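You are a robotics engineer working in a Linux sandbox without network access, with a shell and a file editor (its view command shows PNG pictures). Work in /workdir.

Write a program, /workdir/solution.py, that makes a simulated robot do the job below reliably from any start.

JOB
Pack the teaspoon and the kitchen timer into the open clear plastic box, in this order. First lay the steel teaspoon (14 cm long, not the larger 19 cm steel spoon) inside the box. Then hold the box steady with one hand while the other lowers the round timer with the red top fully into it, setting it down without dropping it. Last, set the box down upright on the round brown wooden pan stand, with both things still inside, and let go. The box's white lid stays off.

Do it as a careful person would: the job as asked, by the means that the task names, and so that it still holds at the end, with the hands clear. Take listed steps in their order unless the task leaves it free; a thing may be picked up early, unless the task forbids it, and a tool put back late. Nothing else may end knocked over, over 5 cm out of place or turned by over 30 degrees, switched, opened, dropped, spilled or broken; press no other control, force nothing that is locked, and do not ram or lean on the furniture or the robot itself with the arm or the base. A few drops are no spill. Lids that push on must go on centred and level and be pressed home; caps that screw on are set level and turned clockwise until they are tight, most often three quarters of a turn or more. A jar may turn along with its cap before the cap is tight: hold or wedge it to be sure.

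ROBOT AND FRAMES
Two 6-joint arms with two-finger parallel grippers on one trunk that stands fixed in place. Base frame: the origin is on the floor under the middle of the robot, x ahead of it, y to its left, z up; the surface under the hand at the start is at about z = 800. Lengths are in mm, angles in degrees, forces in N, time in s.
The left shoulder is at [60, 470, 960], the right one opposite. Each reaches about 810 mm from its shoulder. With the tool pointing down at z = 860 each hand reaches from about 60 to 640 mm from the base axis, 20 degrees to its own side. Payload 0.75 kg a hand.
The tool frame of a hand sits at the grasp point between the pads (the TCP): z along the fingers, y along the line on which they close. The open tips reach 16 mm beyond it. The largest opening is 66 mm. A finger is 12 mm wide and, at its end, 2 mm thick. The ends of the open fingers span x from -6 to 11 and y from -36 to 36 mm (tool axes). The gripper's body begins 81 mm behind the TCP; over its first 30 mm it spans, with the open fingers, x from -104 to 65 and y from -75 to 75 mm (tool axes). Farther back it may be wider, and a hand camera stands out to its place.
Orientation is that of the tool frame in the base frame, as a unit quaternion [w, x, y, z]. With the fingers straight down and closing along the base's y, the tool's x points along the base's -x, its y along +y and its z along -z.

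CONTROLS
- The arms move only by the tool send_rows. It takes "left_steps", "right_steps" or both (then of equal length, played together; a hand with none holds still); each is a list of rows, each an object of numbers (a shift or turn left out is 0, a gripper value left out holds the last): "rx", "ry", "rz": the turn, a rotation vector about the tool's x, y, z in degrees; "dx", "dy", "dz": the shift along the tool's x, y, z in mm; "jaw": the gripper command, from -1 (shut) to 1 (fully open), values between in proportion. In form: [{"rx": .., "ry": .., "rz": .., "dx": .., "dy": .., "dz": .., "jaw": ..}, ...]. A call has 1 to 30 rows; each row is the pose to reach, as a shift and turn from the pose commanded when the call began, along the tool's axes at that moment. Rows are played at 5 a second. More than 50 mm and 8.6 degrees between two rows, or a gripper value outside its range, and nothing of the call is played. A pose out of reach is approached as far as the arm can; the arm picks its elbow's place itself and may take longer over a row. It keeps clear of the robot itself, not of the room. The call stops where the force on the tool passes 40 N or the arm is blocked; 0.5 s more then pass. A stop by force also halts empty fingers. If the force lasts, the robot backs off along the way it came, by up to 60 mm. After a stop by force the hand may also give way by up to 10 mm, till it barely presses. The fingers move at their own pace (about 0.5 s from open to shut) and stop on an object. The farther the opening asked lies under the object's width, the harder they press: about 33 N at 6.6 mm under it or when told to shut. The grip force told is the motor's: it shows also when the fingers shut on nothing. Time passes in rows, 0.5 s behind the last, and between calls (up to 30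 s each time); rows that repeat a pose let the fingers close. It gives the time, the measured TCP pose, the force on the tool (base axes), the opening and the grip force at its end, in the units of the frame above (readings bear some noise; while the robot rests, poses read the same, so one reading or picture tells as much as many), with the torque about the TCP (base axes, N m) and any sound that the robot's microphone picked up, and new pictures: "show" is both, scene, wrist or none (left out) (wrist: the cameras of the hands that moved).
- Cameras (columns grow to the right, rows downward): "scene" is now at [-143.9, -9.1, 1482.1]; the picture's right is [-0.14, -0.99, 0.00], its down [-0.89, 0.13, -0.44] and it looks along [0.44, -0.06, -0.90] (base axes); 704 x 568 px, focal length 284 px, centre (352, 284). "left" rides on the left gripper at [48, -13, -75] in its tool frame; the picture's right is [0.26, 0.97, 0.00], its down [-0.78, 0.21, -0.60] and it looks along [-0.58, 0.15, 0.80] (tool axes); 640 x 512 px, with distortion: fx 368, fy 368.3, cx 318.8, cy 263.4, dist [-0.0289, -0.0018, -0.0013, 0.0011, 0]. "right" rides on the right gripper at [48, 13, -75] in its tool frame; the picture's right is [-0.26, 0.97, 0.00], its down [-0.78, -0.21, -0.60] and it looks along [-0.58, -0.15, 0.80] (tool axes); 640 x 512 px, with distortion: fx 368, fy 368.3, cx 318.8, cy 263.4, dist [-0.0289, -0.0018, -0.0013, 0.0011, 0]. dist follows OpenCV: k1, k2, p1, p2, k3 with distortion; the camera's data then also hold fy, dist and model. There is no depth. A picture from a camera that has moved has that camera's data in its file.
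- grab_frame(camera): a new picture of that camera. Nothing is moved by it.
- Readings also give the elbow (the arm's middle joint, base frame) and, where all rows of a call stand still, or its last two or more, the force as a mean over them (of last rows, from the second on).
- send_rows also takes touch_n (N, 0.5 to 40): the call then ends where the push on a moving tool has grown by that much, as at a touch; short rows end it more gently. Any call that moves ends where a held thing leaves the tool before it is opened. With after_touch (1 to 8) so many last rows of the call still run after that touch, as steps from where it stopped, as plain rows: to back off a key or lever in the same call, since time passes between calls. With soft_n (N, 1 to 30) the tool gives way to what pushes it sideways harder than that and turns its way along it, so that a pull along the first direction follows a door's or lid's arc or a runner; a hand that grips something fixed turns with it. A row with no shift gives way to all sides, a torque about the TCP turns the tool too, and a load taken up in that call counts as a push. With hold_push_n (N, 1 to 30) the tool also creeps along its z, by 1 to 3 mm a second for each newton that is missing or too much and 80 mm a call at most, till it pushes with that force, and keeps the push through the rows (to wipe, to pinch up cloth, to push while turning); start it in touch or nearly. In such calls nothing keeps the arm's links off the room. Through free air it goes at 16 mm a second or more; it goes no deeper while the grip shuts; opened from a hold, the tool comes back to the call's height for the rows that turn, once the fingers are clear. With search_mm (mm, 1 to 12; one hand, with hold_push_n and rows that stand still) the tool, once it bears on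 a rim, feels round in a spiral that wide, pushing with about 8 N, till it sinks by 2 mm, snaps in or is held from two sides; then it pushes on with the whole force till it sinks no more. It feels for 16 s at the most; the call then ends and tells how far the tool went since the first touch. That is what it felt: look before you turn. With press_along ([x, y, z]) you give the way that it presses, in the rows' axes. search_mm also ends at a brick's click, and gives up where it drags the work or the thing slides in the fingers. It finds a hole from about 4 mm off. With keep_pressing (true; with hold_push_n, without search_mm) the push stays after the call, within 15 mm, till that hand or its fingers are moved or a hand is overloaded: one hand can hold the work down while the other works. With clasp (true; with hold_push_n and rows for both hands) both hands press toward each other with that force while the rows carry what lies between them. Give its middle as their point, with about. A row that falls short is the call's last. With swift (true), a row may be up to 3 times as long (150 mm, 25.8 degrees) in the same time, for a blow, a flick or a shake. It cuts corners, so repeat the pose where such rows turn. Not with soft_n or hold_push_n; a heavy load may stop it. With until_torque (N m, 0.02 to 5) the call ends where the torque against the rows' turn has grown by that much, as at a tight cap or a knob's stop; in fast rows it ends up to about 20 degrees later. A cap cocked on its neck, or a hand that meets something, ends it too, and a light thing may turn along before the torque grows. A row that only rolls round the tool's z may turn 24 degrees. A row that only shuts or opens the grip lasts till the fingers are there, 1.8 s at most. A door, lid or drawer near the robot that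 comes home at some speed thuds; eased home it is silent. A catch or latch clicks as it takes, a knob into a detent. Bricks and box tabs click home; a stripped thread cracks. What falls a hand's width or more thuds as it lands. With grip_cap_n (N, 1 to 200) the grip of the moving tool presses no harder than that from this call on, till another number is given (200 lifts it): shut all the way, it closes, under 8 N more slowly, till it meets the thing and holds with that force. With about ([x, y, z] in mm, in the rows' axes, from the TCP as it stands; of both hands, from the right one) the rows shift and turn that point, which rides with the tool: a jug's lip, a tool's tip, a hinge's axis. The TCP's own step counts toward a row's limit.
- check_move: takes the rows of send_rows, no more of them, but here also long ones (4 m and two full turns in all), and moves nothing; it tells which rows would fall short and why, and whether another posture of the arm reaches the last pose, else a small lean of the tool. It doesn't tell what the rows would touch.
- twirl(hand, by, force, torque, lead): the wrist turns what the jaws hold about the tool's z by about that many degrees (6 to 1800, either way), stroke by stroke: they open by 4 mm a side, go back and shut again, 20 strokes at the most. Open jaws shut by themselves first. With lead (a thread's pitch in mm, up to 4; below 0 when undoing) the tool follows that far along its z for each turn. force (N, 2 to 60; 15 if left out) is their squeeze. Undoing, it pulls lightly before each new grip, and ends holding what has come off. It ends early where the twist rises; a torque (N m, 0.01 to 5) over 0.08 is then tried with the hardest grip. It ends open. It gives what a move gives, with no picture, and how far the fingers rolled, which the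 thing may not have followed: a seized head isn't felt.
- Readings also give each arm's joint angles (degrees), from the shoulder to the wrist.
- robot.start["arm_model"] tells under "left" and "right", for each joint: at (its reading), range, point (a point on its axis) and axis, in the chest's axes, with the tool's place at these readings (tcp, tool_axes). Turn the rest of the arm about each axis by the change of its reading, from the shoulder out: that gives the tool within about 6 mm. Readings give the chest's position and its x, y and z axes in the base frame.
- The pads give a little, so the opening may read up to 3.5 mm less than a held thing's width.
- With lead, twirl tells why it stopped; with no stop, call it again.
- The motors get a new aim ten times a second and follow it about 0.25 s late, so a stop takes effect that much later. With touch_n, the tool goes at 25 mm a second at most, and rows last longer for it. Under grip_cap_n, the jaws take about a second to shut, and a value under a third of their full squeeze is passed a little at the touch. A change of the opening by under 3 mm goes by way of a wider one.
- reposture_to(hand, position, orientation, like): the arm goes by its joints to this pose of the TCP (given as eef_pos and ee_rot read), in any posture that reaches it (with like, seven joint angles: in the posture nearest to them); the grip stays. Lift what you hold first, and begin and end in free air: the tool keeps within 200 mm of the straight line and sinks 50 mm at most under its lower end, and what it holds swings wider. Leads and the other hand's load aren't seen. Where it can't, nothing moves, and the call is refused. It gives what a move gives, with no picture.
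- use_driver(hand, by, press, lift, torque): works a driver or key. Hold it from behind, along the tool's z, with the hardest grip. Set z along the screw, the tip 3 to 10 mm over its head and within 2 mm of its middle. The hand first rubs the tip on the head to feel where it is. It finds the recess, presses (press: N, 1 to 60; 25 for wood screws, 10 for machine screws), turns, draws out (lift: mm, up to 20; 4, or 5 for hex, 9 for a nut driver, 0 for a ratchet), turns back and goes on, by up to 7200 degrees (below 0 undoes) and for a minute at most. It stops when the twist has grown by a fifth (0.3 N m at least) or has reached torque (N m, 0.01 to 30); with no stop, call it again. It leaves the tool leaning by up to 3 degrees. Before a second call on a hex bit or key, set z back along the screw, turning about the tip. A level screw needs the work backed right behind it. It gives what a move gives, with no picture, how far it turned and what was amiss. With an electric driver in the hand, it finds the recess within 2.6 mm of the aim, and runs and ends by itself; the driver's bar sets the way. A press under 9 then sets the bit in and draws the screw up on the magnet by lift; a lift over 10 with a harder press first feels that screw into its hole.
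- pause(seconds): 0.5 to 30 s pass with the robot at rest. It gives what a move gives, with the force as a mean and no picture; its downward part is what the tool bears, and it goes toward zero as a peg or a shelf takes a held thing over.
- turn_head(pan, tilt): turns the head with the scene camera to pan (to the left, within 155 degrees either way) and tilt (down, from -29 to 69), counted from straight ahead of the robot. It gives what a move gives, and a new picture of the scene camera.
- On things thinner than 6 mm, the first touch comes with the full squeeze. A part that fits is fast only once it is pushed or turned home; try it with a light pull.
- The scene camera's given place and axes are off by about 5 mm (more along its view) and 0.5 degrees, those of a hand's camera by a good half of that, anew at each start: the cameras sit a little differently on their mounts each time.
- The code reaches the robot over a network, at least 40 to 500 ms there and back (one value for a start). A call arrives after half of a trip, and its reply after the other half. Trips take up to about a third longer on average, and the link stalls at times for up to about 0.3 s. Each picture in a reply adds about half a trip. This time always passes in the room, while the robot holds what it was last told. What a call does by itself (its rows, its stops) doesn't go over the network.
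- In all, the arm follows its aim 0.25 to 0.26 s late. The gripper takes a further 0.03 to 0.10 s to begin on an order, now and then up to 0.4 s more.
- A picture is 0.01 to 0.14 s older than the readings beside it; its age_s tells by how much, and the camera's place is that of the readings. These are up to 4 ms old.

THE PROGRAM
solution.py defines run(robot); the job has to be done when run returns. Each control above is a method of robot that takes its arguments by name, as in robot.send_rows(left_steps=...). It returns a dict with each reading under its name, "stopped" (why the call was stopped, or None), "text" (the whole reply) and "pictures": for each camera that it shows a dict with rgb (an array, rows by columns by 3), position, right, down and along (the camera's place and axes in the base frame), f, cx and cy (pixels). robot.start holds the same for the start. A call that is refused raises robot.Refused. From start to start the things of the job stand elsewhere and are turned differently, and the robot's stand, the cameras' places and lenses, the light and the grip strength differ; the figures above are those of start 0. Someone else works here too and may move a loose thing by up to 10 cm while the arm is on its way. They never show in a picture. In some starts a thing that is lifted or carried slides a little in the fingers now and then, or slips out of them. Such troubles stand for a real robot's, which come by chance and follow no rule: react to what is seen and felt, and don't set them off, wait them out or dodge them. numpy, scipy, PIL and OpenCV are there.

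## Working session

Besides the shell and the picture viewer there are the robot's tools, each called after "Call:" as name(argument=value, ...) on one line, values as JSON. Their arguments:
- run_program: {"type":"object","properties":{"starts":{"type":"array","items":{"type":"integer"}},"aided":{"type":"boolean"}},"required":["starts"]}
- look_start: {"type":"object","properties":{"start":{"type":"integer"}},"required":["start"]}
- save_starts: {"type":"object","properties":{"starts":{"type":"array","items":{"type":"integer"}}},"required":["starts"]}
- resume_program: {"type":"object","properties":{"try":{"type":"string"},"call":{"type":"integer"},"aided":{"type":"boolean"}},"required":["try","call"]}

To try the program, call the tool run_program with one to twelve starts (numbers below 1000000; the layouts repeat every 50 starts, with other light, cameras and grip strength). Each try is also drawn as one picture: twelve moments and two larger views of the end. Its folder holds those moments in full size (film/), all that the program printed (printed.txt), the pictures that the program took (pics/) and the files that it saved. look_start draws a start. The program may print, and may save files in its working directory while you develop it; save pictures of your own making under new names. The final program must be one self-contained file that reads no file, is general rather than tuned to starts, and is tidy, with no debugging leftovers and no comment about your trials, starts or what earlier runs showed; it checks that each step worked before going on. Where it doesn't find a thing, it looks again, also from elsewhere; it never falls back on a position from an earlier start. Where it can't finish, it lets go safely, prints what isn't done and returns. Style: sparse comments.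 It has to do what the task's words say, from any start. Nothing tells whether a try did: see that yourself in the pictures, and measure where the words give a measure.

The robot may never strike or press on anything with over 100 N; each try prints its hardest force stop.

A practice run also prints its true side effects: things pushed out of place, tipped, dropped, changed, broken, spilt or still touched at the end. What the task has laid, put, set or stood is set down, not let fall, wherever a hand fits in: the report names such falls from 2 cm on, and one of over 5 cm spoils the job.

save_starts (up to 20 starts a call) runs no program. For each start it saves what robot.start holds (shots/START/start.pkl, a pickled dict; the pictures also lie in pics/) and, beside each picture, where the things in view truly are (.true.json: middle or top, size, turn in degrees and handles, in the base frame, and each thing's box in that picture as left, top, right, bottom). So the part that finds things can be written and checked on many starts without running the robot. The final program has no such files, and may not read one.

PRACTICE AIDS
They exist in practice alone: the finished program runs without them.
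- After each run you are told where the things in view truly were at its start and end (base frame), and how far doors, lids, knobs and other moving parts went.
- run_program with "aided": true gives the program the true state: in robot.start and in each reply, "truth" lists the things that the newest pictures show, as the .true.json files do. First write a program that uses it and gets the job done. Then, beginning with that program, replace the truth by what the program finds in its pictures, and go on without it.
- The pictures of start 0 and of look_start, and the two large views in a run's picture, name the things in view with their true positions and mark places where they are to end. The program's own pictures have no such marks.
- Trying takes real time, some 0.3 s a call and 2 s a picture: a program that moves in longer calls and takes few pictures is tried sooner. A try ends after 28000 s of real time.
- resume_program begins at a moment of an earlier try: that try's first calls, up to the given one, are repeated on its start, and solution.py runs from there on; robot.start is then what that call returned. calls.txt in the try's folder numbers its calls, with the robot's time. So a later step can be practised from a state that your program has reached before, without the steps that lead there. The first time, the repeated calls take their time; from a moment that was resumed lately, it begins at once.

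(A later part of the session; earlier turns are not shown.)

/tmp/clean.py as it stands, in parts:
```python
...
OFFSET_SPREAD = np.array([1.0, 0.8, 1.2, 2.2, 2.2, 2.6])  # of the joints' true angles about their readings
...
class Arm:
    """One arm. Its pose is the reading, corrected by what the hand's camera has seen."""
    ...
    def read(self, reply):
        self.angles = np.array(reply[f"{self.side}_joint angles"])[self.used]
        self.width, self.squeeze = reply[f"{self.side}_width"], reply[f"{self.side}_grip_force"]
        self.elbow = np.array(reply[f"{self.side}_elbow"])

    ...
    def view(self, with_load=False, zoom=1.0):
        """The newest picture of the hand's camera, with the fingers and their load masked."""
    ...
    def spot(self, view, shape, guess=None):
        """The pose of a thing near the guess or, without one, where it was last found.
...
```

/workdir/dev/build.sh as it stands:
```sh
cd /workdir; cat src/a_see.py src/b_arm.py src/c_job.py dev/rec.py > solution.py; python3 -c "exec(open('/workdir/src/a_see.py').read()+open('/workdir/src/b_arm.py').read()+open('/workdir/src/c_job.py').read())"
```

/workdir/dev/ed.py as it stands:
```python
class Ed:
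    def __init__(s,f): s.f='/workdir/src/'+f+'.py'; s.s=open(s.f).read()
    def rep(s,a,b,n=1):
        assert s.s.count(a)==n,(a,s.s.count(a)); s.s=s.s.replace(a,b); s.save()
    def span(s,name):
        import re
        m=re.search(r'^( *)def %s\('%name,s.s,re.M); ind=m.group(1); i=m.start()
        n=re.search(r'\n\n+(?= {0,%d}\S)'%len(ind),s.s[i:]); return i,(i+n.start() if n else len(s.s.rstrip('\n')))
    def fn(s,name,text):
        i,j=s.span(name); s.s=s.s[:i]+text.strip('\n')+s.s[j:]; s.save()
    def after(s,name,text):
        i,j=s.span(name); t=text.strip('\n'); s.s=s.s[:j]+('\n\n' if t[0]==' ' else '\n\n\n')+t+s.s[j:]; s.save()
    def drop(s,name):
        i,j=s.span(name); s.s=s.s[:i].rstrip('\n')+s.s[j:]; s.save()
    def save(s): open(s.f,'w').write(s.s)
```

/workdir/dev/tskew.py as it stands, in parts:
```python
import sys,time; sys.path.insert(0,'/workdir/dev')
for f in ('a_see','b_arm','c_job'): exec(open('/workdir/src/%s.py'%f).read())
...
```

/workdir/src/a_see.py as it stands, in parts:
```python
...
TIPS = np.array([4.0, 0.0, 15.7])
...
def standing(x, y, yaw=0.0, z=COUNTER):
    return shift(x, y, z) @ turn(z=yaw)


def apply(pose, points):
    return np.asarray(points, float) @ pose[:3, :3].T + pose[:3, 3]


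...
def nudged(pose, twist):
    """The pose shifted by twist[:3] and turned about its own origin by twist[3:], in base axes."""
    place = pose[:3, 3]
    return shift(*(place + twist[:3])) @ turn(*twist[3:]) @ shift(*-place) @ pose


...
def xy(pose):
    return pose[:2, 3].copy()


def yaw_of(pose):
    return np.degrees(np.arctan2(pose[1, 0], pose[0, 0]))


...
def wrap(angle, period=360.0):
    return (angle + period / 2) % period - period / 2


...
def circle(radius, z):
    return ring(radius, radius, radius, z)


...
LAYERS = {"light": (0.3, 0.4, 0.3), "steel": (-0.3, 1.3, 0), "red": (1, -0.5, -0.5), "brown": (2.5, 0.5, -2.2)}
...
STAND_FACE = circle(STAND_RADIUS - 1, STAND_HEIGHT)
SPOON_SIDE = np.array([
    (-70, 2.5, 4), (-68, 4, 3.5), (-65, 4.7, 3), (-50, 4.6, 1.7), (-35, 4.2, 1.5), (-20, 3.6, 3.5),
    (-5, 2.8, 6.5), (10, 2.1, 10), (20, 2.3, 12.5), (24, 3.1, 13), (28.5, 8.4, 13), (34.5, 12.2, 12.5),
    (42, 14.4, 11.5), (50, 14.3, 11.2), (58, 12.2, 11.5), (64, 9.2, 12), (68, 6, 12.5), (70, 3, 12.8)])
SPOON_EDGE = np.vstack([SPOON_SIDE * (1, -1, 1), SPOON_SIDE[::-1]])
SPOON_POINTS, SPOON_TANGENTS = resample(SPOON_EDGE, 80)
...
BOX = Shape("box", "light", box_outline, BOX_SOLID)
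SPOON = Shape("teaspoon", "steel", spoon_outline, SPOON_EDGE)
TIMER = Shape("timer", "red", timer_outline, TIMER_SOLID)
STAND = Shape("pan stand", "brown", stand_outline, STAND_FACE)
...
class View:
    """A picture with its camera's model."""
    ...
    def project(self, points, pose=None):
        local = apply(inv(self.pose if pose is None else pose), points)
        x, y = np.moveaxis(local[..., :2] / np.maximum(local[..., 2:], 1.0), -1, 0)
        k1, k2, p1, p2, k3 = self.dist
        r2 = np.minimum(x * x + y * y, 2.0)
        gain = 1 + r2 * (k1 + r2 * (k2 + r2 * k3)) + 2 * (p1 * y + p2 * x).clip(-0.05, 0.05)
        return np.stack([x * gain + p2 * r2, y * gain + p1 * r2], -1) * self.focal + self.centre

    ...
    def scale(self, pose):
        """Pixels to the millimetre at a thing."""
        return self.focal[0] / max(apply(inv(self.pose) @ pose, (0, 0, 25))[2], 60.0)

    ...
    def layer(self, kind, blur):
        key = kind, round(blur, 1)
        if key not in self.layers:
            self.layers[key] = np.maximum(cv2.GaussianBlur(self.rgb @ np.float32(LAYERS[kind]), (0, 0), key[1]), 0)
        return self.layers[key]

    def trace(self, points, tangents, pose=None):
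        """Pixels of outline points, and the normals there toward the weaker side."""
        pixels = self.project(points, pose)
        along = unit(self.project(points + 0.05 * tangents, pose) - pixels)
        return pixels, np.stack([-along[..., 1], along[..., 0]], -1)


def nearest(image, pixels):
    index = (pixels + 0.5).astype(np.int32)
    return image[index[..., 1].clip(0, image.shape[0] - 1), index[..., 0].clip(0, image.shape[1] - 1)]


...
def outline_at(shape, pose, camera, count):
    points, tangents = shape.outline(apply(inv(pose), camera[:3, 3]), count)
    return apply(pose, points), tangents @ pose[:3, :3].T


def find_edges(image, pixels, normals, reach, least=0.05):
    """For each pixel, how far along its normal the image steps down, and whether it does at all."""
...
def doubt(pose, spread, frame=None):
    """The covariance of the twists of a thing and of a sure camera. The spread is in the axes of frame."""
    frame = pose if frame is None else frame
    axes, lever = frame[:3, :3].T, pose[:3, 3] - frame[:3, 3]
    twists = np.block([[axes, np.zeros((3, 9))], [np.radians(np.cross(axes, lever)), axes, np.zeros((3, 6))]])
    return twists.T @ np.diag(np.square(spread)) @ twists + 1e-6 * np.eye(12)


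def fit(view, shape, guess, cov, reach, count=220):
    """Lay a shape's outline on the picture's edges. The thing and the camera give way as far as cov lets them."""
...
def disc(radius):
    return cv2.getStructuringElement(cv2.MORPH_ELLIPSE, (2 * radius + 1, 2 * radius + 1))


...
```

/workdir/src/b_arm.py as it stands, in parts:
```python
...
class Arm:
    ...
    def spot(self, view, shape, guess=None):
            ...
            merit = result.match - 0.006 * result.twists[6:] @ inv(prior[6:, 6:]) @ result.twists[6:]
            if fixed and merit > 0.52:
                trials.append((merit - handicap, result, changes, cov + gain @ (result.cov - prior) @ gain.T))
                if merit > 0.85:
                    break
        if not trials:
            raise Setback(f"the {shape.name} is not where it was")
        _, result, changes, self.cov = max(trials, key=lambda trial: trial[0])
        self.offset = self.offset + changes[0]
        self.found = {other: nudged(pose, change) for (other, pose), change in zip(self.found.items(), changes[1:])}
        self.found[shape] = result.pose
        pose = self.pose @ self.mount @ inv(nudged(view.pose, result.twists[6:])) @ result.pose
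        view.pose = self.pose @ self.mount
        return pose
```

View /tmp/m.png

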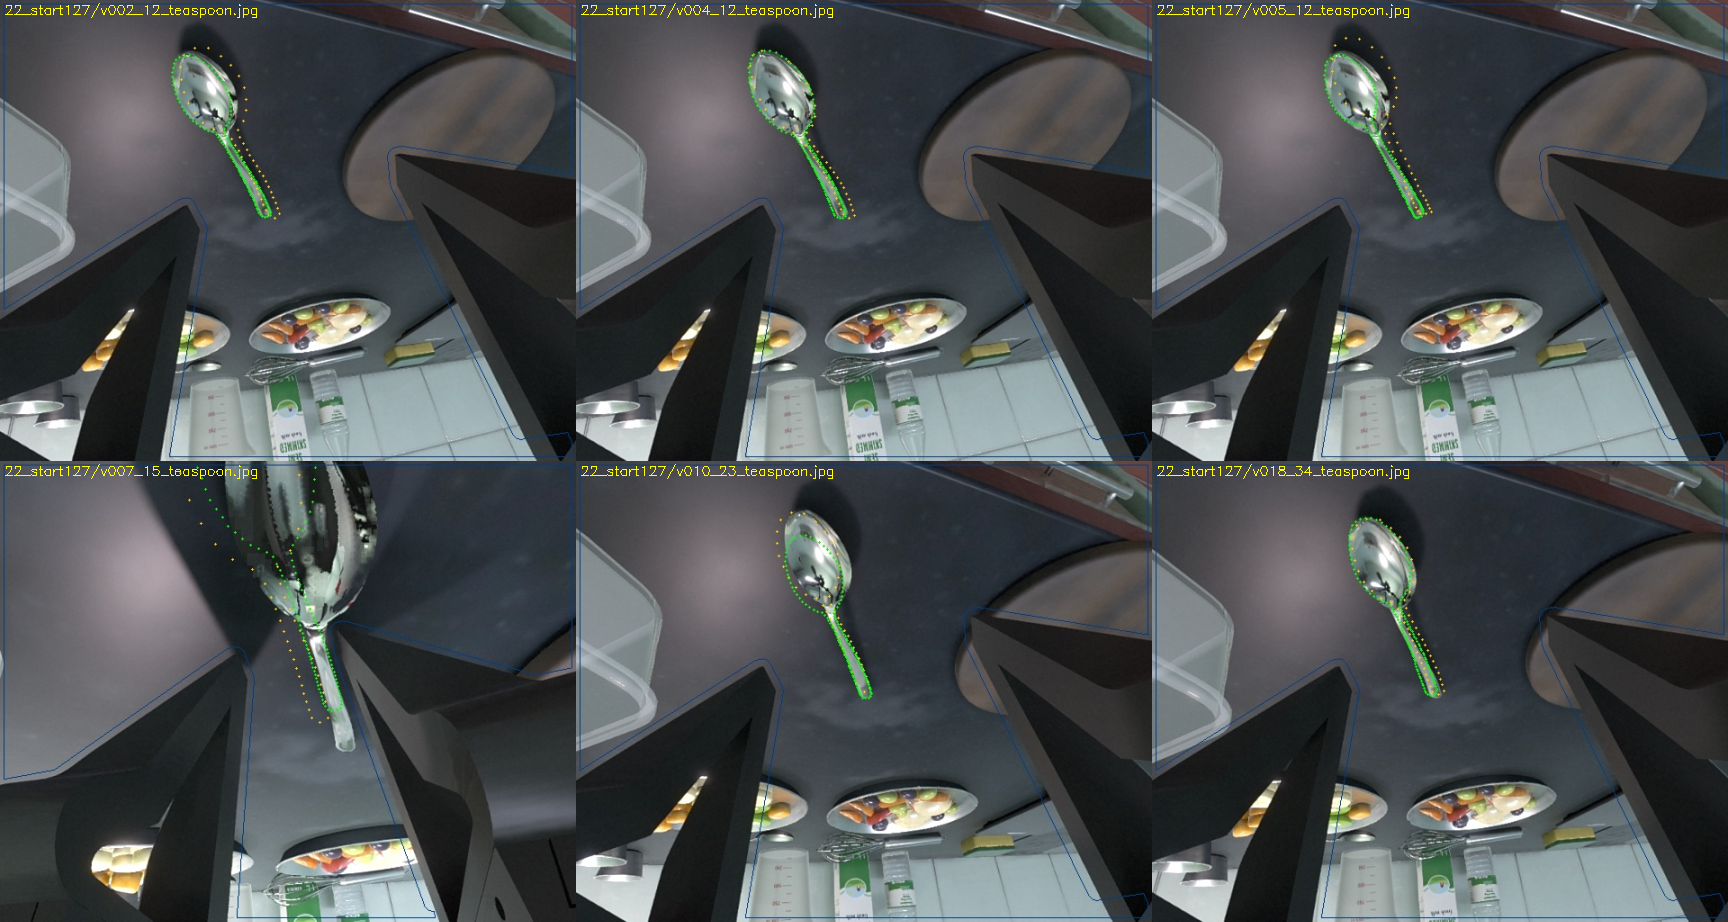

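```bash
cd /workdir; cat dev/replay.py | head -60; python3 - <<'E'
import pickle,cv2,numpy as np
st,L=pickle.load(open('runs/022_start127/log.pkl','rb'))
o=[]
for i in (12,23,34):
    im=L[i-1][2]['pictures']['right']['rgb'][30:280,170:330]
    s=(im.astype(np.float32)@np.float32((-.3,1.3,0)))
    c=cv2.morphologyEx(cv2.GaussianBlur(s,(0,0),1),cv2.MORPH_CLOSE,cv2.getStructuringElement(cv2.MORPH_ELLIPSE,(17,17)))
    o+=[im[...,::-1],cv2.cvtColor(c.clip(0,255).astype(np.uint8),cv2.COLOR_GRAY2BGR)]
cv2.imwrite('/tmp/z.png',cv2.resize(np.hstack(o),None,fx=2,fy=2,interpolation=cv2.INTER_CUBIC))
E
```

```text
import sys,pickle,glob,os
src=''.join(open('/workdir/src/%s.py'%f).read() for f in ('a_see','b_arm','c_job'))
src=src.replace('/ (0.9 * window) ** 2','/ (SIG * window) ** 2').replace('result = locate(view, shape, guess @ lie, 40, 0 if shape is TIMER else 12, prior)','result = locate(view, shape, guess @ lie, 24, 0 if shape is TIMER else 8, prior)').replace('            gain = cov @ link.T @ inv(prior)\n','            gain = cov @ link.T @ inv(prior); LAST[:]=[result.match,result.twists[6:]@inv(prior[6:,6:])@result.twists[6:]]\n')
exec(src); LAST=[]
np.set_printoptions(suppress=True,precision=1,linewidth=200)
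SH={s.name:s for s in (BOX,SPOON,TIMER)}; TN={'box':'food box','teaspoon':'teaspoon','timer':'kitchen timer'}
for s in LIES: LIES[s]=LIES[s][:1]
class Rb: pass
def spots(d):
    st,L=pickle.load(open(d+'/log.pkl','rb')); F=pickle.load(open(d+'/fits.pkl','rb')); out={'left':[],'right':[]}; T={}
    txt=open(d+'/log.txt').read(); done=set()
    for nv,c,name,vp,clear,guess,r in F:
        n,k,rep=L[c-1]; side=k.get('camera')
        if side not in out or abs(r[4][6:]).max()<.01 or (c,name) in done: continue
        done.add((c,name))
        if r[1]<.5: continue
        last=[x[2] for x in L[:c] if 'left_eef_pos' in x[2]][-1]; t=[t for x in L[:c] for t in x[2].get('truth') or [] if t['name']==TN[name]][-1]
        out[side].append((nv,SH[name],rep['pictures'][side],last,vp,np.unpackbits(clear).reshape(512,640),guess,t,last[side+'_eef_pos'][2]>(908 if name=='teaspoon' else 922)))
    return st,out
def play(st,side,S,truth=False):
    r=Rb(); r.start=st; a=Arm(r,side); res=[]
    for i,(nv,sh,pic,last,vp,clear,guess,t,first) in enumerate(S*(2 if truth else 1)):
        a.read(last)
        if i==0: a.mount=inv(a.pose)@vp
        a.picture=pic; a.cov[:6,:6]+=norm(a.angles-a.seen_from)/3000*np.diag(OFFSET_SPREAD**2); a.seen_from=a.angles
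        v=a.view(); v.clear=clear
        try: p=a.spot(v,sh,standing(*xy(guess),yaw_of(guess)) if first else None)
        except Setback: res.append(None); continue
        if truth:
            f=6+6*list(a.found).index(sh); idx=[f,f+1]+([f+5] if sh is not TIMER else []); H=np.eye(24)[idx]
            z=np.r_[np.array(t['centre'][:2])-xy(a.found[sh]),wrap(t['yaw']-yaw_of(a.found[sh]),180)][:len(idx)]
            K=a.cov@H.T@inv(H@a.cov@H.T+np.eye(len(idx))); ch=(K@z).reshape(-1,6); a.cov=a.cov-K@H@a.cov; a.offset=a.offset+ch[0]
            a.found={o:nudged(q,c) for (o,q),c in zip(a.found.items(),ch[1:])}
        res.append((a.pose,*LAST,a.offset))
    return res[-len(S):]
def one(d):
    global SIG
    st,out=spots(d); R=[]
    for side,S in out.items():
        if not S: continue
        SIG=.5; ref=play(st,side,S,True)
        for SIG in SIGS:
            for i,(s,a,b) in enumerate(zip(S,play(st,side,S),ref)):
                if a is None or b is None: R.append((SIG,d,side,i,s[1].name,s[-1],np.nan,np.nan,0,0,None)); continue
                R.append((SIG,d,side,i,s[1].name,s[-1],(apply(a[0],TIPS)-apply(b[0],TIPS))[2],norm(rotvec(a[0]@inv(b[0]))[:2]),a[1],a[2],b[3]))
    return R
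SIGS=[.9,.5,.3]
if __name__=='__main__':
    from multiprocessing import Pool
    R=sum(Pool(2).map(one,sorted(glob.glob('runs/01[56]_*'))),[]); pickle.dump(R,open('/tmp/R.pkl','wb'))
    for g in SIGS:
        for nm,sel in (('first',lambda r:r[3]==0),('sights',lambda r:r[3]>0 and r[5]),('box2',lambda r:not r[5] and r[4]=='box'),('spoon2',lambda r:not r[5] and r[4]=='teaspoon'),('timer2',lambda r:not r[5] and r[4]=='timer')):
            A=np.array([r[6:10] for r in R if r[0]==g and sel(r)]); bad=np.isnan(A[:,0]); A=A[~bad]
            print(g,nm,len(A),'fail',bad.sum(),'z rms %.1f max %.1f | tilt rms %.1f max %.1f | match min %.2f | maha med %.1f max %.1f'%(np.sqrt((A[:,0]**2).mean()),abs(A[:,0]).max(),np.sqrt((A[:,1]**2).mean()),A[:,1].max(),A[:,2].min(),np.median(A[:,3]),A[:,3].max()))
    O=np.array([r[-1] for r in R if r[0]==.5 and r[3]==1 and r[-1] is not None]); print(O.std(0),abs(O).max(0),O.mean(0))
```

View /tmp/z.png

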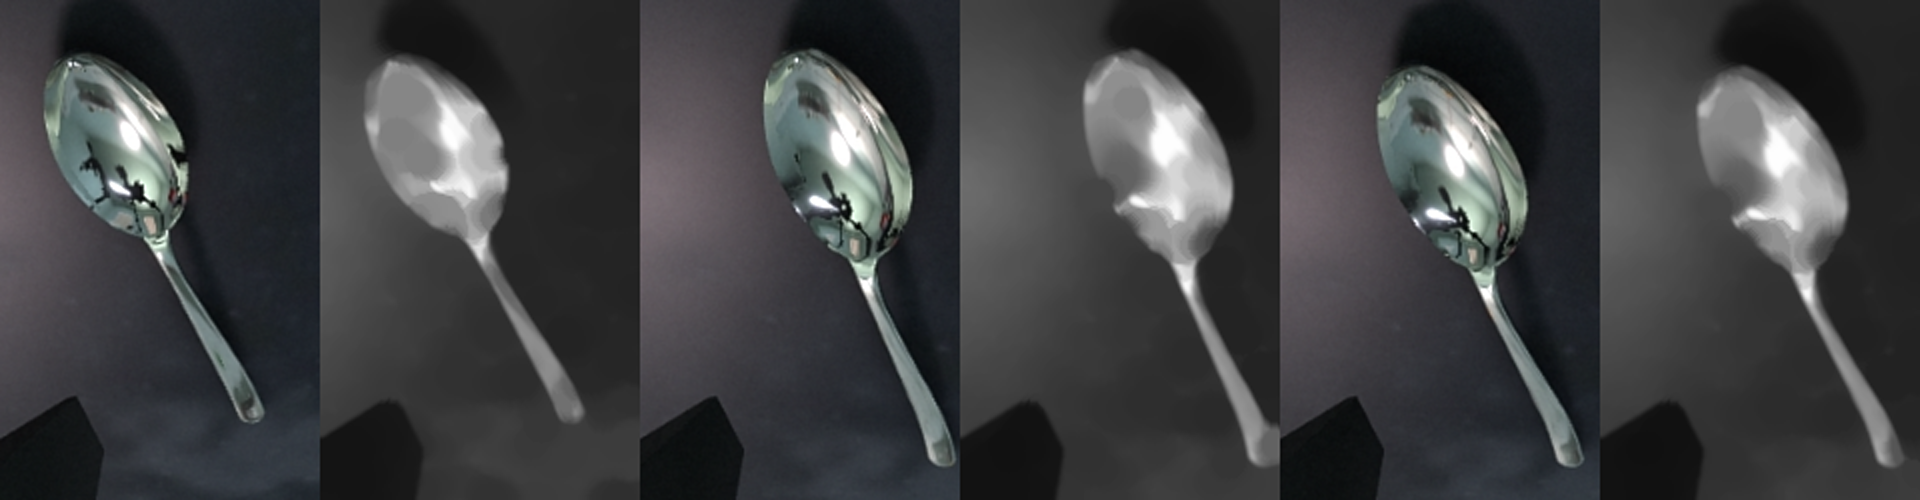

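```bash
cd /workdir; nproc; ls -d runs/01[5-9]_* runs/02* | wc -l; cd dev; python3 - <<'E'
from ed import Ed
e=Ed('a_see')
e.rep('''    def layer(self, kind, blur):
        key = kind, round(blur, 1)
        if key not in self.layers:
            self.layers[key] = np.maximum(cv2.GaussianBlur(self.rgb @ np.float32(LAYERS[kind]), (0, 0), key[1]), 0)
        return self.layers[key]
''','''    def layer(self, kind, blur, fill=0):
        """A blurred mix of the colours, with dark streaks up to twice fill pixels wide filled in."""
        key = kind, round(blur, 1), int(fill)
        if key not in self.layers:
            image = np.maximum(cv2.GaussianBlur(self.rgb @ np.float32(LAYERS[kind]), (0, 0), key[1]), 0)
            self.layers[key] = cv2.morphologyEx(image, cv2.MORPH_CLOSE, disc(key[2])) if fill >= 2 else image
        return self.layers[key]
''',1)
e=Ed('a_see'); e.rep('''    def __init__(self, name, layer, outline, solid):
        self.name, self.layer, self.outline, self.solid = name, layer, outline, solid
''','''    def __init__(self, name, layer, outline, solid, streaks=0.0):
        self.name, self.layer, self.outline, self.solid = name, layer, outline, solid
        self.streaks = streaks  # half the width of the dark reflections on it
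''',1)
e=Ed('a_see'); e.rep('spoon_outline, SPOON_EDGE)','spoon_outline, SPOON_EDGE, streaks=3.0)',1)
e=Ed('a_see'); e.rep('''    ranked = []
    for pose in poses:
        gap = max(1.2, round(0.7 * step * view.scale(poses[0])))
        image = view.layer(shape.layer, max(0.7, gap / 2.5))
''','''    scale, ranked = view.scale(poses[0]), []
    gap = max(1.2, round(0.7 * step * scale))
    image = view.layer(shape.layer, max(0.7, gap / 2.5), shape.streaks * scale)
    for pose in poses:
''',1)
e=Ed('a_see'); e.rep("+ 0.6 * (shape is STAND))","+ 0.6 * (shape is STAND), shape.streaks * scale)",1)
E
cd ..; cat > dev/replay2.py <<'E'
# replays all wrist sightings of the runs; reference = truth-anchored filter
import sys,pickle,glob,os,re
os.environ['OMP_NUM_THREADS']=os.environ['OPENBLAS_NUM_THREADS']='1'
src=''.join(open('/workdir/src/%s.py'%f).read() for f in ('a_see','b_arm','c_job'))
src=src.replace("        self.offset = self.offset + changes[0]\n","        self.offset = self.offset + changes[0]; LAST[:]=[result.match,result]\n")
exec(src); LAST=[]; cv2.setNumThreads(1)
np.set_printoptions(suppress=True,precision=1,linewidth=200)
SH={s.name:s for s in (BOX,SPOON,TIMER)}; TN={'box':'food box','teaspoon':'teaspoon','timer':'kitchen timer'}
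class Rb: pass
def spots(d):
    st,L=pickle.load(open(d+'/log.pkl','rb')); F=pickle.load(open(d+'/fits.pkl','rb')); out={'left':[],'right':[]}
    done=set()
    for nv,c,name,vp,clear,guess,r in F:
        n,k,rep=L[c-1]; side=k.get('camera')
        if side not in out or abs(r[4][6:]).max()<.01 or (c,name) in done: continue
        done.add((c,name))
        last=[x[2] for x in L[:c] if 'left_eef_pos' in x[2]][-1]; t=[t for x in L[:c] for t in x[2].get('truth') or [] if t['name']==TN[name]][-1]
        if norm(xy(guess)-t['centre'][:2])>35 or (name=='teaspoon' and (t['tilt']>30 or t['centre'][2]>809)) or (name=='box' and t['centre'][2]>832) or (name=='timer' and t['centre'][2]>819): continue
        out[side].append((nv,name,rep['pictures'][side],{k:v for k,v in last.items() if k!='pictures'},vp,clear,guess,t,last[side+'_eef_pos'][2]>(895 if name=='teaspoon' else 922)))
    return st,out
def play(st,side,S,truth=False,upto=None):
    r=Rb(); r.start=st; a=Arm(r,side); res=[]; a.read(S[0][3]); a.mount=inv(a.pose)@S[0][4]
    for i,(nv,name,pic,last,vp,clear,guess,t,first) in enumerate(S[:upto]*(2 if truth else 1)):
        sh=SH[name]; a.read(last)
        a.picture=pic; a.cov[:6,:6]+=norm(a.angles-a.seen_from)/3000*np.diag(OFFSET_SPREAD**2); a.seen_from=a.angles
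        v=a.view(); v.clear=np.unpackbits(clear).reshape(512,640)
        g=standing(*t['centre'][:2],yaw_of(guess)) if truth else standing(*xy(guess),yaw_of(guess))
        try: p=a.spot(v,sh,g if first else None)
        except Setback: res.append(None); continue
        if truth:
            f=6+6*list(a.found).index(sh); idx=[f,f+1]+([f+5] if sh is not TIMER else []); H=np.eye(24)[idx]
            z=np.r_[np.array(t['centre'][:2])-xy(a.found[sh]),wrap(t['yaw']-yaw_of(a.found[sh]),180)][:len(idx)]
            K=a.cov@H.T@inv(H@a.cov@H.T+np.eye(len(idx))); ch=(K@z).reshape(-1,6); a.cov=a.cov-K@H@a.cov; a.offset=a.offset+ch[0]
            a.found={o:nudged(q,c) for (o,q),c in zip(a.found.items(),ch[1:])}
        res.append((a.pose,LAST[0],a.offset,p))
    return res[-len(S):]
def ref(d):
    try: st,out=spots(d)
    except Exception as e: return []
    st={k:v for k,v in st.items() if k!='truth'}
    return [(d,side,st,S,play(st,side,S,True)) for side,S in out.items() if any(s[1]=='teaspoon' for s in S)]
if __name__=='__main__':
    from multiprocessing import Pool
    R=sum(Pool(2).map(ref,sorted(glob.glob('runs/01[5679]_*')+glob.glob('runs/02*'))),[]); pickle.dump(R,open('/tmp/REF.pkl','wb'))
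    print(len(R))
    for d,side,st,S,r in R:
        if any(x is None or x[1]<.72 for x in r): print(d,side,[(s[1][:2],None if x is None else round(x[1],2)) for s,x in zip(S,r)])
E
time python3 dev/replay2.py 2>&1 | sed 's/np.float64//g' | cut -c1-250 | head -40
```

```text
2
54
50
runs/015_start18 left [('te', (0.89)), ('te', (0.55)), ('te', (0.71)), ('te', (0.56)), ('te', (0.59))]
runs/015_start8 left [('te', (0.7)), ('te', (0.66)), ('bo', (0.72)), ('bo', (1.0)), ('bo', (0.92)), ('bo', (1.0)), ('bo', (0.95))]
runs/016_start23 right [('te', (0.78)), ('te', (0.97)), ('bo', (1.0)), ('bo', (1.0)), ('bo', (1.0)), ('bo', (1.0)), ('bo', (0.98)), ('bo', (0.77)), ('ti', (1.0)), ('ti', (1.0)), ('ti', (1.0)), ('bo', None)]
runs/017_start27 right [('te', (0.68)), ('te', (0.97)), ('bo', (1.0)), ('bo', (1.0)), ('bo', (0.88)), ('bo', (0.97)), ('bo', (0.98)), ('bo', (0.78)), ('ti', (1.0)), ('ti', (1.0)), ('ti', (1.0)), ('bo', (1.0))]
runs/017_start32 right [('te', (0.71)), ('te', (0.99)), ('bo', (1.0)), ('bo', (1.0)), ('bo', (0.96)), ('bo', (0.81)), ('bo', (0.92)), ('bo', (0.81)), ('ti', (1.0)), ('ti', (1.0)), ('ti', (1.0)), ('bo', (0.96))]
runs/017_start33 left [('te', (0.89)), ('te', (0.97)), ('bo', (0.96)), ('bo', (1.0)), ('te', (0.58)), ('te', (0.57)), ('bo', (0.95)), ('te', (0.53)), ('te', (0.58)), ('bo', (0.99)), ('bo', (1.0)), ('bo', (0.94)), ('bo', (1.0)), ('bo', (0.91))]
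runs/019_start38 right [('te', (0.68)), ('te', (0.65)), ('bo', (0.91)), ('bo', (0.96)), ('bo', (1.0)), ('bo', (0.97)), ('bo', (0.92)), ('bo', (0.79)), ('ti', (1.0)), ('ti', (1.0)), ('ti', (1.0)), ('bo', (0.93))]
runs/019_start82 right [('te', (0.7)), ('te', (0.99)), ('bo', (0.94)), ('bo', (1.0)), ('bo', (1.0)), ('bo', (0.8)), ('bo', (0.92)), ('bo', (0.8)), ('ti', (1.0)), ('ti', (1.0)), ('ti', (1.0)), ('bo', None)]
runs/021_start33 left [('te', (0.83)), ('te', (0.97)), ('te', (0.58)), ('te', (0.62)), ('bo', (1.0)), ('bo', (1.0)), ('bo', (1.0)), ('bo', (1.0)), ('bo', (0.99)), ('bo', (1.0)), ('bo', (0.99))]
runs/022_start111 left [('te', (0.68)), ('te', (0.84)), ('bo', (1.0)), ('bo', (1.0)), ('bo', (0.93)), ('bo', (1.0)), ('bo', (0.96))]
runs/022_start127 right [('te', (0.73)), ('te', (0.58)), ('te', None), ('te', (0.75)), ('te', None), ('te', (0.79)), ('te', None), ('te', (0.68)), ('te', None), ('te', (0.79)), ('te', None), ('te', (0.78))]
real	0m50.890s
user	1m32.423s
sys	0m3.337s
```

```bash
cd /workdir; cat > dev/rshow.py <<'E'
import sys; sys.path.insert(0,'/workdir/dev')
from replay2 import *
R=pickle.load(open('/tmp/REF.pkl','rb')); T=[]
for d,side,st,S,r in R:
    rb=Rb(); rb.start=st; a=Arm(rb,side); a.read(S[0][3]); mount=inv(a.pose)@S[0][4]
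    for s,x in zip(S,r):
        if s[1]=='teaspoon' and s[-1] and x is not None and x[1]<.8:
            v=View(s[2]); v.pose=x[0]@mount; P=v.project(outline_at(SPOON,x[3],v.pose,110)[0]); c=((P.max(0)+P.min(0))/2).astype(int)
            im=cv2.warpAffine((255*(v.rgb[...,::-1]/255)**.8).astype(np.uint8),np.float32([[2,0,160-2*c[0]],[0,2,230-2*c[1]]]),(320,460),flags=cv2.INTER_CUBIC)
            for p in P: cv2.circle(im,tuple((2*(p-c)+(160,230)).round().astype(int).tolist()),1,(0,0,255),-1)
            cv2.putText(im,'%s m%.2f t%d'%(d[5:],x[1],s[7]['tilt']),(3,14),0,.5,(0,255,255)); T.append(im); break
T=T[:12]; T+=[0*T[0]]*(-len(T)%6)
cv2.imwrite('/tmp/m.png',np.vstack([np.hstack(T[i:i+6]) for i in range(0,len(T),6)]))
E
python3 dev/rshow.py
```

```text
(no output)
```

View /tmp/m.png

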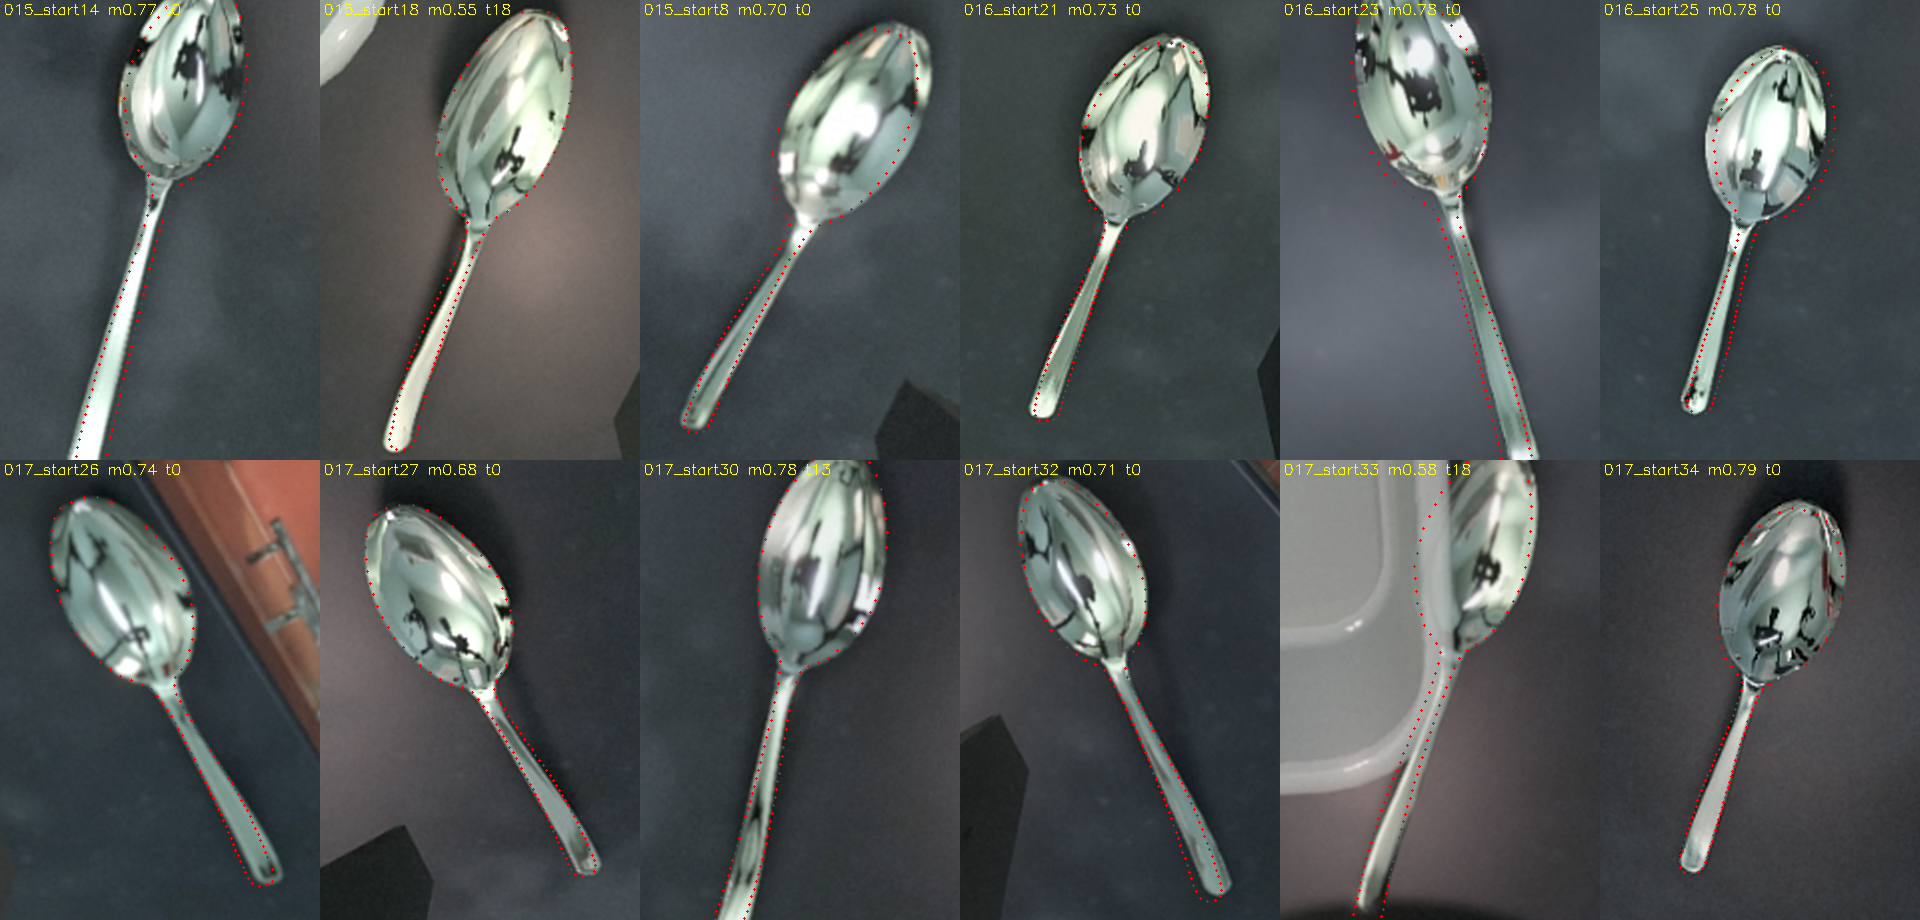

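```bash
cd /workdir; cat > dev/reval.py <<'E'
import sys; sys.path.insert(0,'/workdir/dev')
import replay2 as M
from replay2 import *
R=pickle.load(open('/tmp/REF.pkl','rb'))
def one(a):
    k,var=a; exec(var,vars(M)); d,side,st,S,ref=R[k]
    i=[j for j,s in enumerate(S) if s[1]=='teaspoon'][0]
    if not S[i][-1] or ref[i] is None: return None
    rb=Rb(); rb.start=st; arm=Arm(rb,side); arm.offset=[x for x in ref if x is not None][-1][2]
    # worst case: the spoon is the first thing this hand sees
    arm.read(S[0][3]); o=arm.offset; arm.offset=np.zeros(6); mount=inv(arm.pose)@S[0][4]; arm.read(S[i][3])
    S2=[S[i][:4]+(arm.pose@mount,)+S[i][5:]]+[s for s in S[i+1:i+2] if s[1]=='teaspoon' and not s[-1]]
    res=play(st,side,S2); out=[]
    for j,x in enumerate(res):
        b=ref[i+j]
        out+=[np.nan,0] if x is None or b is None else [(apply(x[0],TIPS)-apply(b[0],TIPS))[2],x[1]]
    return d[5:],(out+[0,1])[:4]
if __name__=='__main__':
    from multiprocessing import Pool
    for var in sys.argv[1:]:
        O=[o for o in Pool(2).map(one,[(k,var) for k in range(len(R))]) if o]; A=np.array([o[1] for o in O])
        print(var,len(A),'z1 rms %.1f z2 rms %.1f m1 med %.2f min %.2f m2 med %.2f'%(np.sqrt(np.nanmean(A[:,0]**2)),np.sqrt(np.nanmean(A[:,2]**2)),np.median(A[:,1]),A[:,1].min(),np.median(A[:,3])),'mean',np.nanmean(A[:,[0,2]],0))
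        print('   ',*['%s %.0f/%.2f %.0f/%.2f;'%(d,*a) for d,a in O if not(abs(a[0])<6 and abs(a[2])<3 and a[3]>.7)])
E
time python3 dev/reval.py SPOON.streaks=0 SPOON.streaks=2 SPOON.streaks=3 SPOON.streaks=5 | cut -c1-700
```

```text
SPOON.streaks=0 50 z1 rms 3.0 z2 rms 0.5 m1 med 0.86 min 0.69 m2 med 0.97 mean [-0.1  0. ]
    015_start8 1/0.74 0/0.66; 019_start38 -2/0.80 -2/0.63; 022_start127 19/0.81 nan/0.00;
SPOON.streaks=2 50 z1 rms 2.2 z2 rms 1.4 m1 med 0.85 min 0.69 m2 med 0.96 mean [0.1 0.3]
    015_start8 2/0.73 1/0.66; 019_start1058 12/0.85 9/0.80; 019_start38 -1/0.73 -1/0.69; 022_start127 -3/0.70 nan/0.00;
SPOON.streaks=3 50 z1 rms 1.3 z2 rms 0.6 m1 med 0.83 min 0.69 m2 med 0.95 mean [0.3 0.3]
    015_start8 2/0.71 1/0.66; 019_start38 -0/0.69 -0/0.68; 022_start127 -2/0.71 -0/0.56;
SPOON.streaks=5 50 z1 rms 1.5 z2 rms 0.7 m1 med 0.82 min 0.66 m2 med 0.94 mean [0.7 0.5]
    015_start8 2/0.70 1/0.65; 019_start38 0/0.70 0/0.68; 022_start127 -1/0.73 nan/0.00;
real	0m30.580s
user	0m53.323s
sys	0m1.453s
```

```bash
cd /workdir; cat > dev/rshape.py <<'E'
import sys; sys.path.insert(0,'/workdir/dev')
import replay2 as M
from replay2 import *
R=pickle.load(open('/tmp/REF.pkl','rb')); V=[]
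for d,side,st,S,r in R:
    if '127' in d: continue
    rb=Rb(); rb.start=st; a=Arm(rb,side); a.read(S[0][3]); mount=inv(a.pose)@S[0][4]
    for s,x in zip(S,r):
        if s[1]=='teaspoon' and x is not None and s[7]['tilt']<2 and x[1]>.6:
            v=View(s[2]); v.pose=x[0]@mount; v.clear=np.unpackbits(s[5]).reshape(512,640); V.append([v,standing(*xy(x[3]),yaw_of(x[3])),s[-1]])
side0=SPOON_SIDE.copy(); side=side0.copy(); n=len(side)
def setm(s): M.SPOON_EDGE=np.vstack([s*(1,-1,1),s[::-1]])
N=220
for it in range(6):
    setm(side); H=np.zeros((3*n,3*n)); g=np.zeros(3*n); ms=[]
    loop=M.SPOON_EDGE; steps=np.roll(loop,-1,0)-loop; ln=norm(steps,axis=1); ends=np.cumsum(ln); al=(np.arange(N)+.5)*ends[-1]/N; k=np.searchsorted(ends,al); w1=1-(ends[k]-al)/ln[k]
    D=np.zeros((N,3,3*n))
    for i in range(N):
        for kk,w in ((k[i],1-w1[i]),((k[i]+1)%(2*n),w1[i])):
            j,sg=(kk,-1) if kk<n else (2*n-1-kk,1)
            D[i,0,3*j]+=w; D[i,1,3*j+1]+=w*sg; D[i,2,3*j+2]+=w
    for e in V:
        v,gs,first=e; cov=doubt(gs,(30,30,.1,.3,.1,20))+np.diag(np.square([0]*6+[.3,.3,1.2,.4,.4,.1]))
        f=fit(v,SPOON,gs,cov,4.); e[1]=standing(*xy(f.pose),yaw_of(f.pose)); ms.append((first,f.match,f.twists[8]))
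        cam=nudged(v.pose,f.twists[6:]); sc=v.scale(gs); im=v.layer('steel',np.clip(.6*sc,.6,1.4),3*sc)
        P,T=outline_at(SPOON,f.pose,cam,N); px,nr=v.trace(P,T,cam); err,fo=find_edges(im,px,nr,2*sc); ok=fo&(nearest(v.clear,px)>0)
        sl=np.stack([((v.project(P+.1*ax,cam)-px)*nr).sum(1)*10 for ax in np.eye(3)],1)
        J=np.c_[sl,np.radians(np.cross(P-f.pose[:3,3],sl)),-sl,-np.radians(np.cross(P-cam[:3,3],sl))]
        Js=np.einsum('ia,iab->ib',sl@f.pose[:3,:3],D); w=ok/(1+(err/(.9*sc))**2)/(1.*sc)**2
        A=J.T@(J*w[:,None])+inv(cov); B=J.T@(Js*w[:,None]); b=J.T@(w*err)-inv(cov)@f.twists
        H+=Js.T@(Js*w[:,None])-B.T@inv(A)@B; g+=Js.T@(w*err)-B.T@inv(A)@b
    sd=np.tile([.15,1,1.],(n,1)); sd[[0,1,-1,-2,9,10],0]=1; Pn=np.diag(1/sd.ravel()**2)
    side=side+np.linalg.solve(H+Pn,g-Pn@(side-side0).ravel()).reshape(-1,3)
    ms=np.array(ms); print(it,len(V),*['%s med %.2f p10 %.2f dz %.1f|'%(nm,np.median(m[:,1]),np.percentile(m[:,1],10),m[:,2].mean()) for nm,m in (('far',ms[ms[:,0]>0]),('near',ms[ms[:,0]==0]))])
print(np.c_[side0,side]); print([tuple(r) for r in side.round(1).tolist()])
E
time python3 dev/rshape.py | cut -c1-700
```

```text
0 105 far med 0.85 p10 0.70 dz 0.5| near med 0.95 p10 0.78 dz 0.3|
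1 105 far med 0.95 p10 0.92 dz 0.1| near med 0.99 p10 0.95 dz -0.4|
2 105 far med 0.96 p10 0.93 dz 0.1| near med 0.99 p10 0.96 dz -0.4|
3 105 far med 0.97 p10 0.92 dz 0.1| near med 0.99 p10 0.96 dz -0.4|
4 105 far med 0.96 p10 0.92 dz 0.1| near med 0.99 p10 0.96 dz -0.4|
5 105 far med 0.97 p10 0.92 dz 0.1| near med 0.99 p10 0.96 dz -0.4|
[[-70.    2.5   4.  -69.9   2.    3.8]
 [-68.    4.    3.5 -68.1   4.2   2.6]
 [-65.    4.7   3.  -65.    4.6   1.4]
 [-50.    4.6   1.7 -50.    4.3   1.5]
 [-35.    4.2   1.5 -35.    3.8   3.9]
 [-20.    3.6   3.5 -20.    3.1   7.1]
 [ -5.    2.8   6.5  -5.    2.5  10.1]
 [ 10.    2.1  10.   10.    1.8  13. ]
 [ 20.    2.3  12.5  20.    2.1  13.8]
 [ 24.    3.1  13.   25.1   3.3  13.2]
 [ 28.5   8.4  13.   28.4   8.2  12.6]
 [ 34.5  12.2  12.5  34.5  12.1  11.3]
 [ 42.   14.4  11.5  42.1  14.4  10.8]
 [ 50.   14.3  11.2  49.9  14.3  10.9]
 [ 58.   12.2  11.5  58.   12.2  10.7]
 [ 64.    9.2  12.   64.    9.4  11.5]
 [ 68.    6.   12.5  68.7   5.8  12.5]
 [ 70.    3.   12.8  69.5   2.3  10.9]]
[(-69.9, 2.0, 3.8), (-68.1, 4.2, 2.6), (-65.0, 4.6, 1.4), (-50.0, 4.3, 1.5), (-35.0, 3.8, 3.9), (-20.0, 3.1, 7.1), (-5.0, 2.5, 10.1), (10.0, 1.8, 13.0), (20.0, 2.1, 13.8), (25.1, 3.3, 13.2), (28.4, 8.2, 12.6), (34.5, 12.1, 11.3), (42.1, 14.4, 10.8), (49.9, 14.3, 10.9), (58.0, 12.2, 10.7), (64.0, 9.4, 11.5), (68.7, 5.8, 12.5), (69.5, 2.3, 10.9)]
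real	0m12.268s
user	0m11.730s
sys	0m0.532s
```

```bash
cd /workdir/dev; python3 - <<'E'
import re
p='/workdir/src/a_see.py'; s=open(p).read()
a=s.index('SPOON_SIDE = '); b=s.index('SPOON_EDGE = ')
s=s[:a]+'''SPOON_SIDE = np.array([
    (-70, 2, 3.5), (-68, 4.2, 2.5), (-65, 4.6, 1.5), (-50, 4.3, 1.5), (-35, 3.8, 3.9), (-20, 3.1, 7.1),
    (-5, 2.5, 10.1), (10, 1.8, 13), (20, 2.1, 13.8), (25, 3.3, 13.2), (28.4, 8.2, 12.5), (34.5, 12.1, 11.3),
    (42, 14.4, 10.8), (50, 14.3, 10.8), (58, 12.2, 10.8), (64, 9.4, 11.4), (68.5, 5.8, 11.9), (69.7, 2.3, 11.5)])
'''+s[b:]
open(p,'w').write(s)
E
cd ..; python3 dev/replay2.py 2>&1 | sed 's/np.float64//g' | cut -c1-250 | head -20;  python3 dev/reval.py SPOON.streaks=0 SPOON.streaks=2 SPOON.streaks=3 SPOON.streaks=4 | cut -c1-700; python3 dev/rshow.py; ls dev | tr '\n' ' '
```

```text
50
runs/015_start8 left [('te', (0.98)), ('te', (0.96)), ('bo', (0.71)), ('bo', (1.0)), ('bo', (0.92)), ('bo', (1.0)), ('bo', (0.94))]
runs/016_start23 right [('te', (0.96)), ('te', (0.98)), ('bo', (1.0)), ('bo', (1.0)), ('bo', (1.0)), ('bo', (1.0)), ('bo', (0.98)), ('bo', (0.78)), ('ti', (1.0)), ('ti', (1.0)), ('ti', (1.0)), ('bo', None)]
runs/019_start82 right [('te', (0.96)), ('te', (0.99)), ('bo', (0.93)), ('bo', (1.0)), ('bo', (1.0)), ('bo', (0.8)), ('bo', (0.92)), ('bo', (0.8)), ('ti', (1.0)), ('ti', (1.0)), ('ti', (1.0)), ('bo', None)]
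runs/022_start127 right [('te', (0.99)), ('te', (0.69)), ('te', (0.81)), ('te', (0.87)), ('te', (0.86)), ('te', (0.94)), ('te', (0.9)), ('te', (0.94)), ('te', (0.9)), ('te', (0.93)), ('te', (0.9)), ('te', (0.96))]
SPOON.streaks=0 50 z1 rms 0.9 z2 rms 0.3 m1 med 0.97 min 0.90 m2 med 0.99 mean [-0.5 -0.1]
   
SPOON.streaks=2 50 z1 rms 0.9 z2 rms 0.3 m1 med 0.97 min 0.90 m2 med 0.99 mean [-0.3 -0.1]
   
SPOON.streaks=3 50 z1 rms 0.9 z2 rms 0.3 m1 med 0.97 min 0.89 m2 med 0.99 mean [0.1 0.1]
    022_start127 0/0.99 0/0.69;
SPOON.streaks=4 50 z1 rms 1.0 z2 rms 0.4 m1 med 0.97 min 0.90 m2 med 0.99 mean [0.4 0.2]
    022_start127 -0/0.97 0/0.68;
an3.py build.sh calbox.py calfing.py caltimer.py carry.py clear.py clear2.py clear3.py e1.py e2.py e3.py e4.py e5.py e6.py e7.py e8.py ed.py fault.py fbuild.py geo.py kin.py lag.py layouts.py mont.py moved.py plot.py rec.py replay.py replay2.py reval.py rp2.py rshape.py rshow.py slide.py sp.py sp2.py texam.py tplan.py tr.py tscene.py tskew.py tspoon.py twrist.py xlib.py 
```

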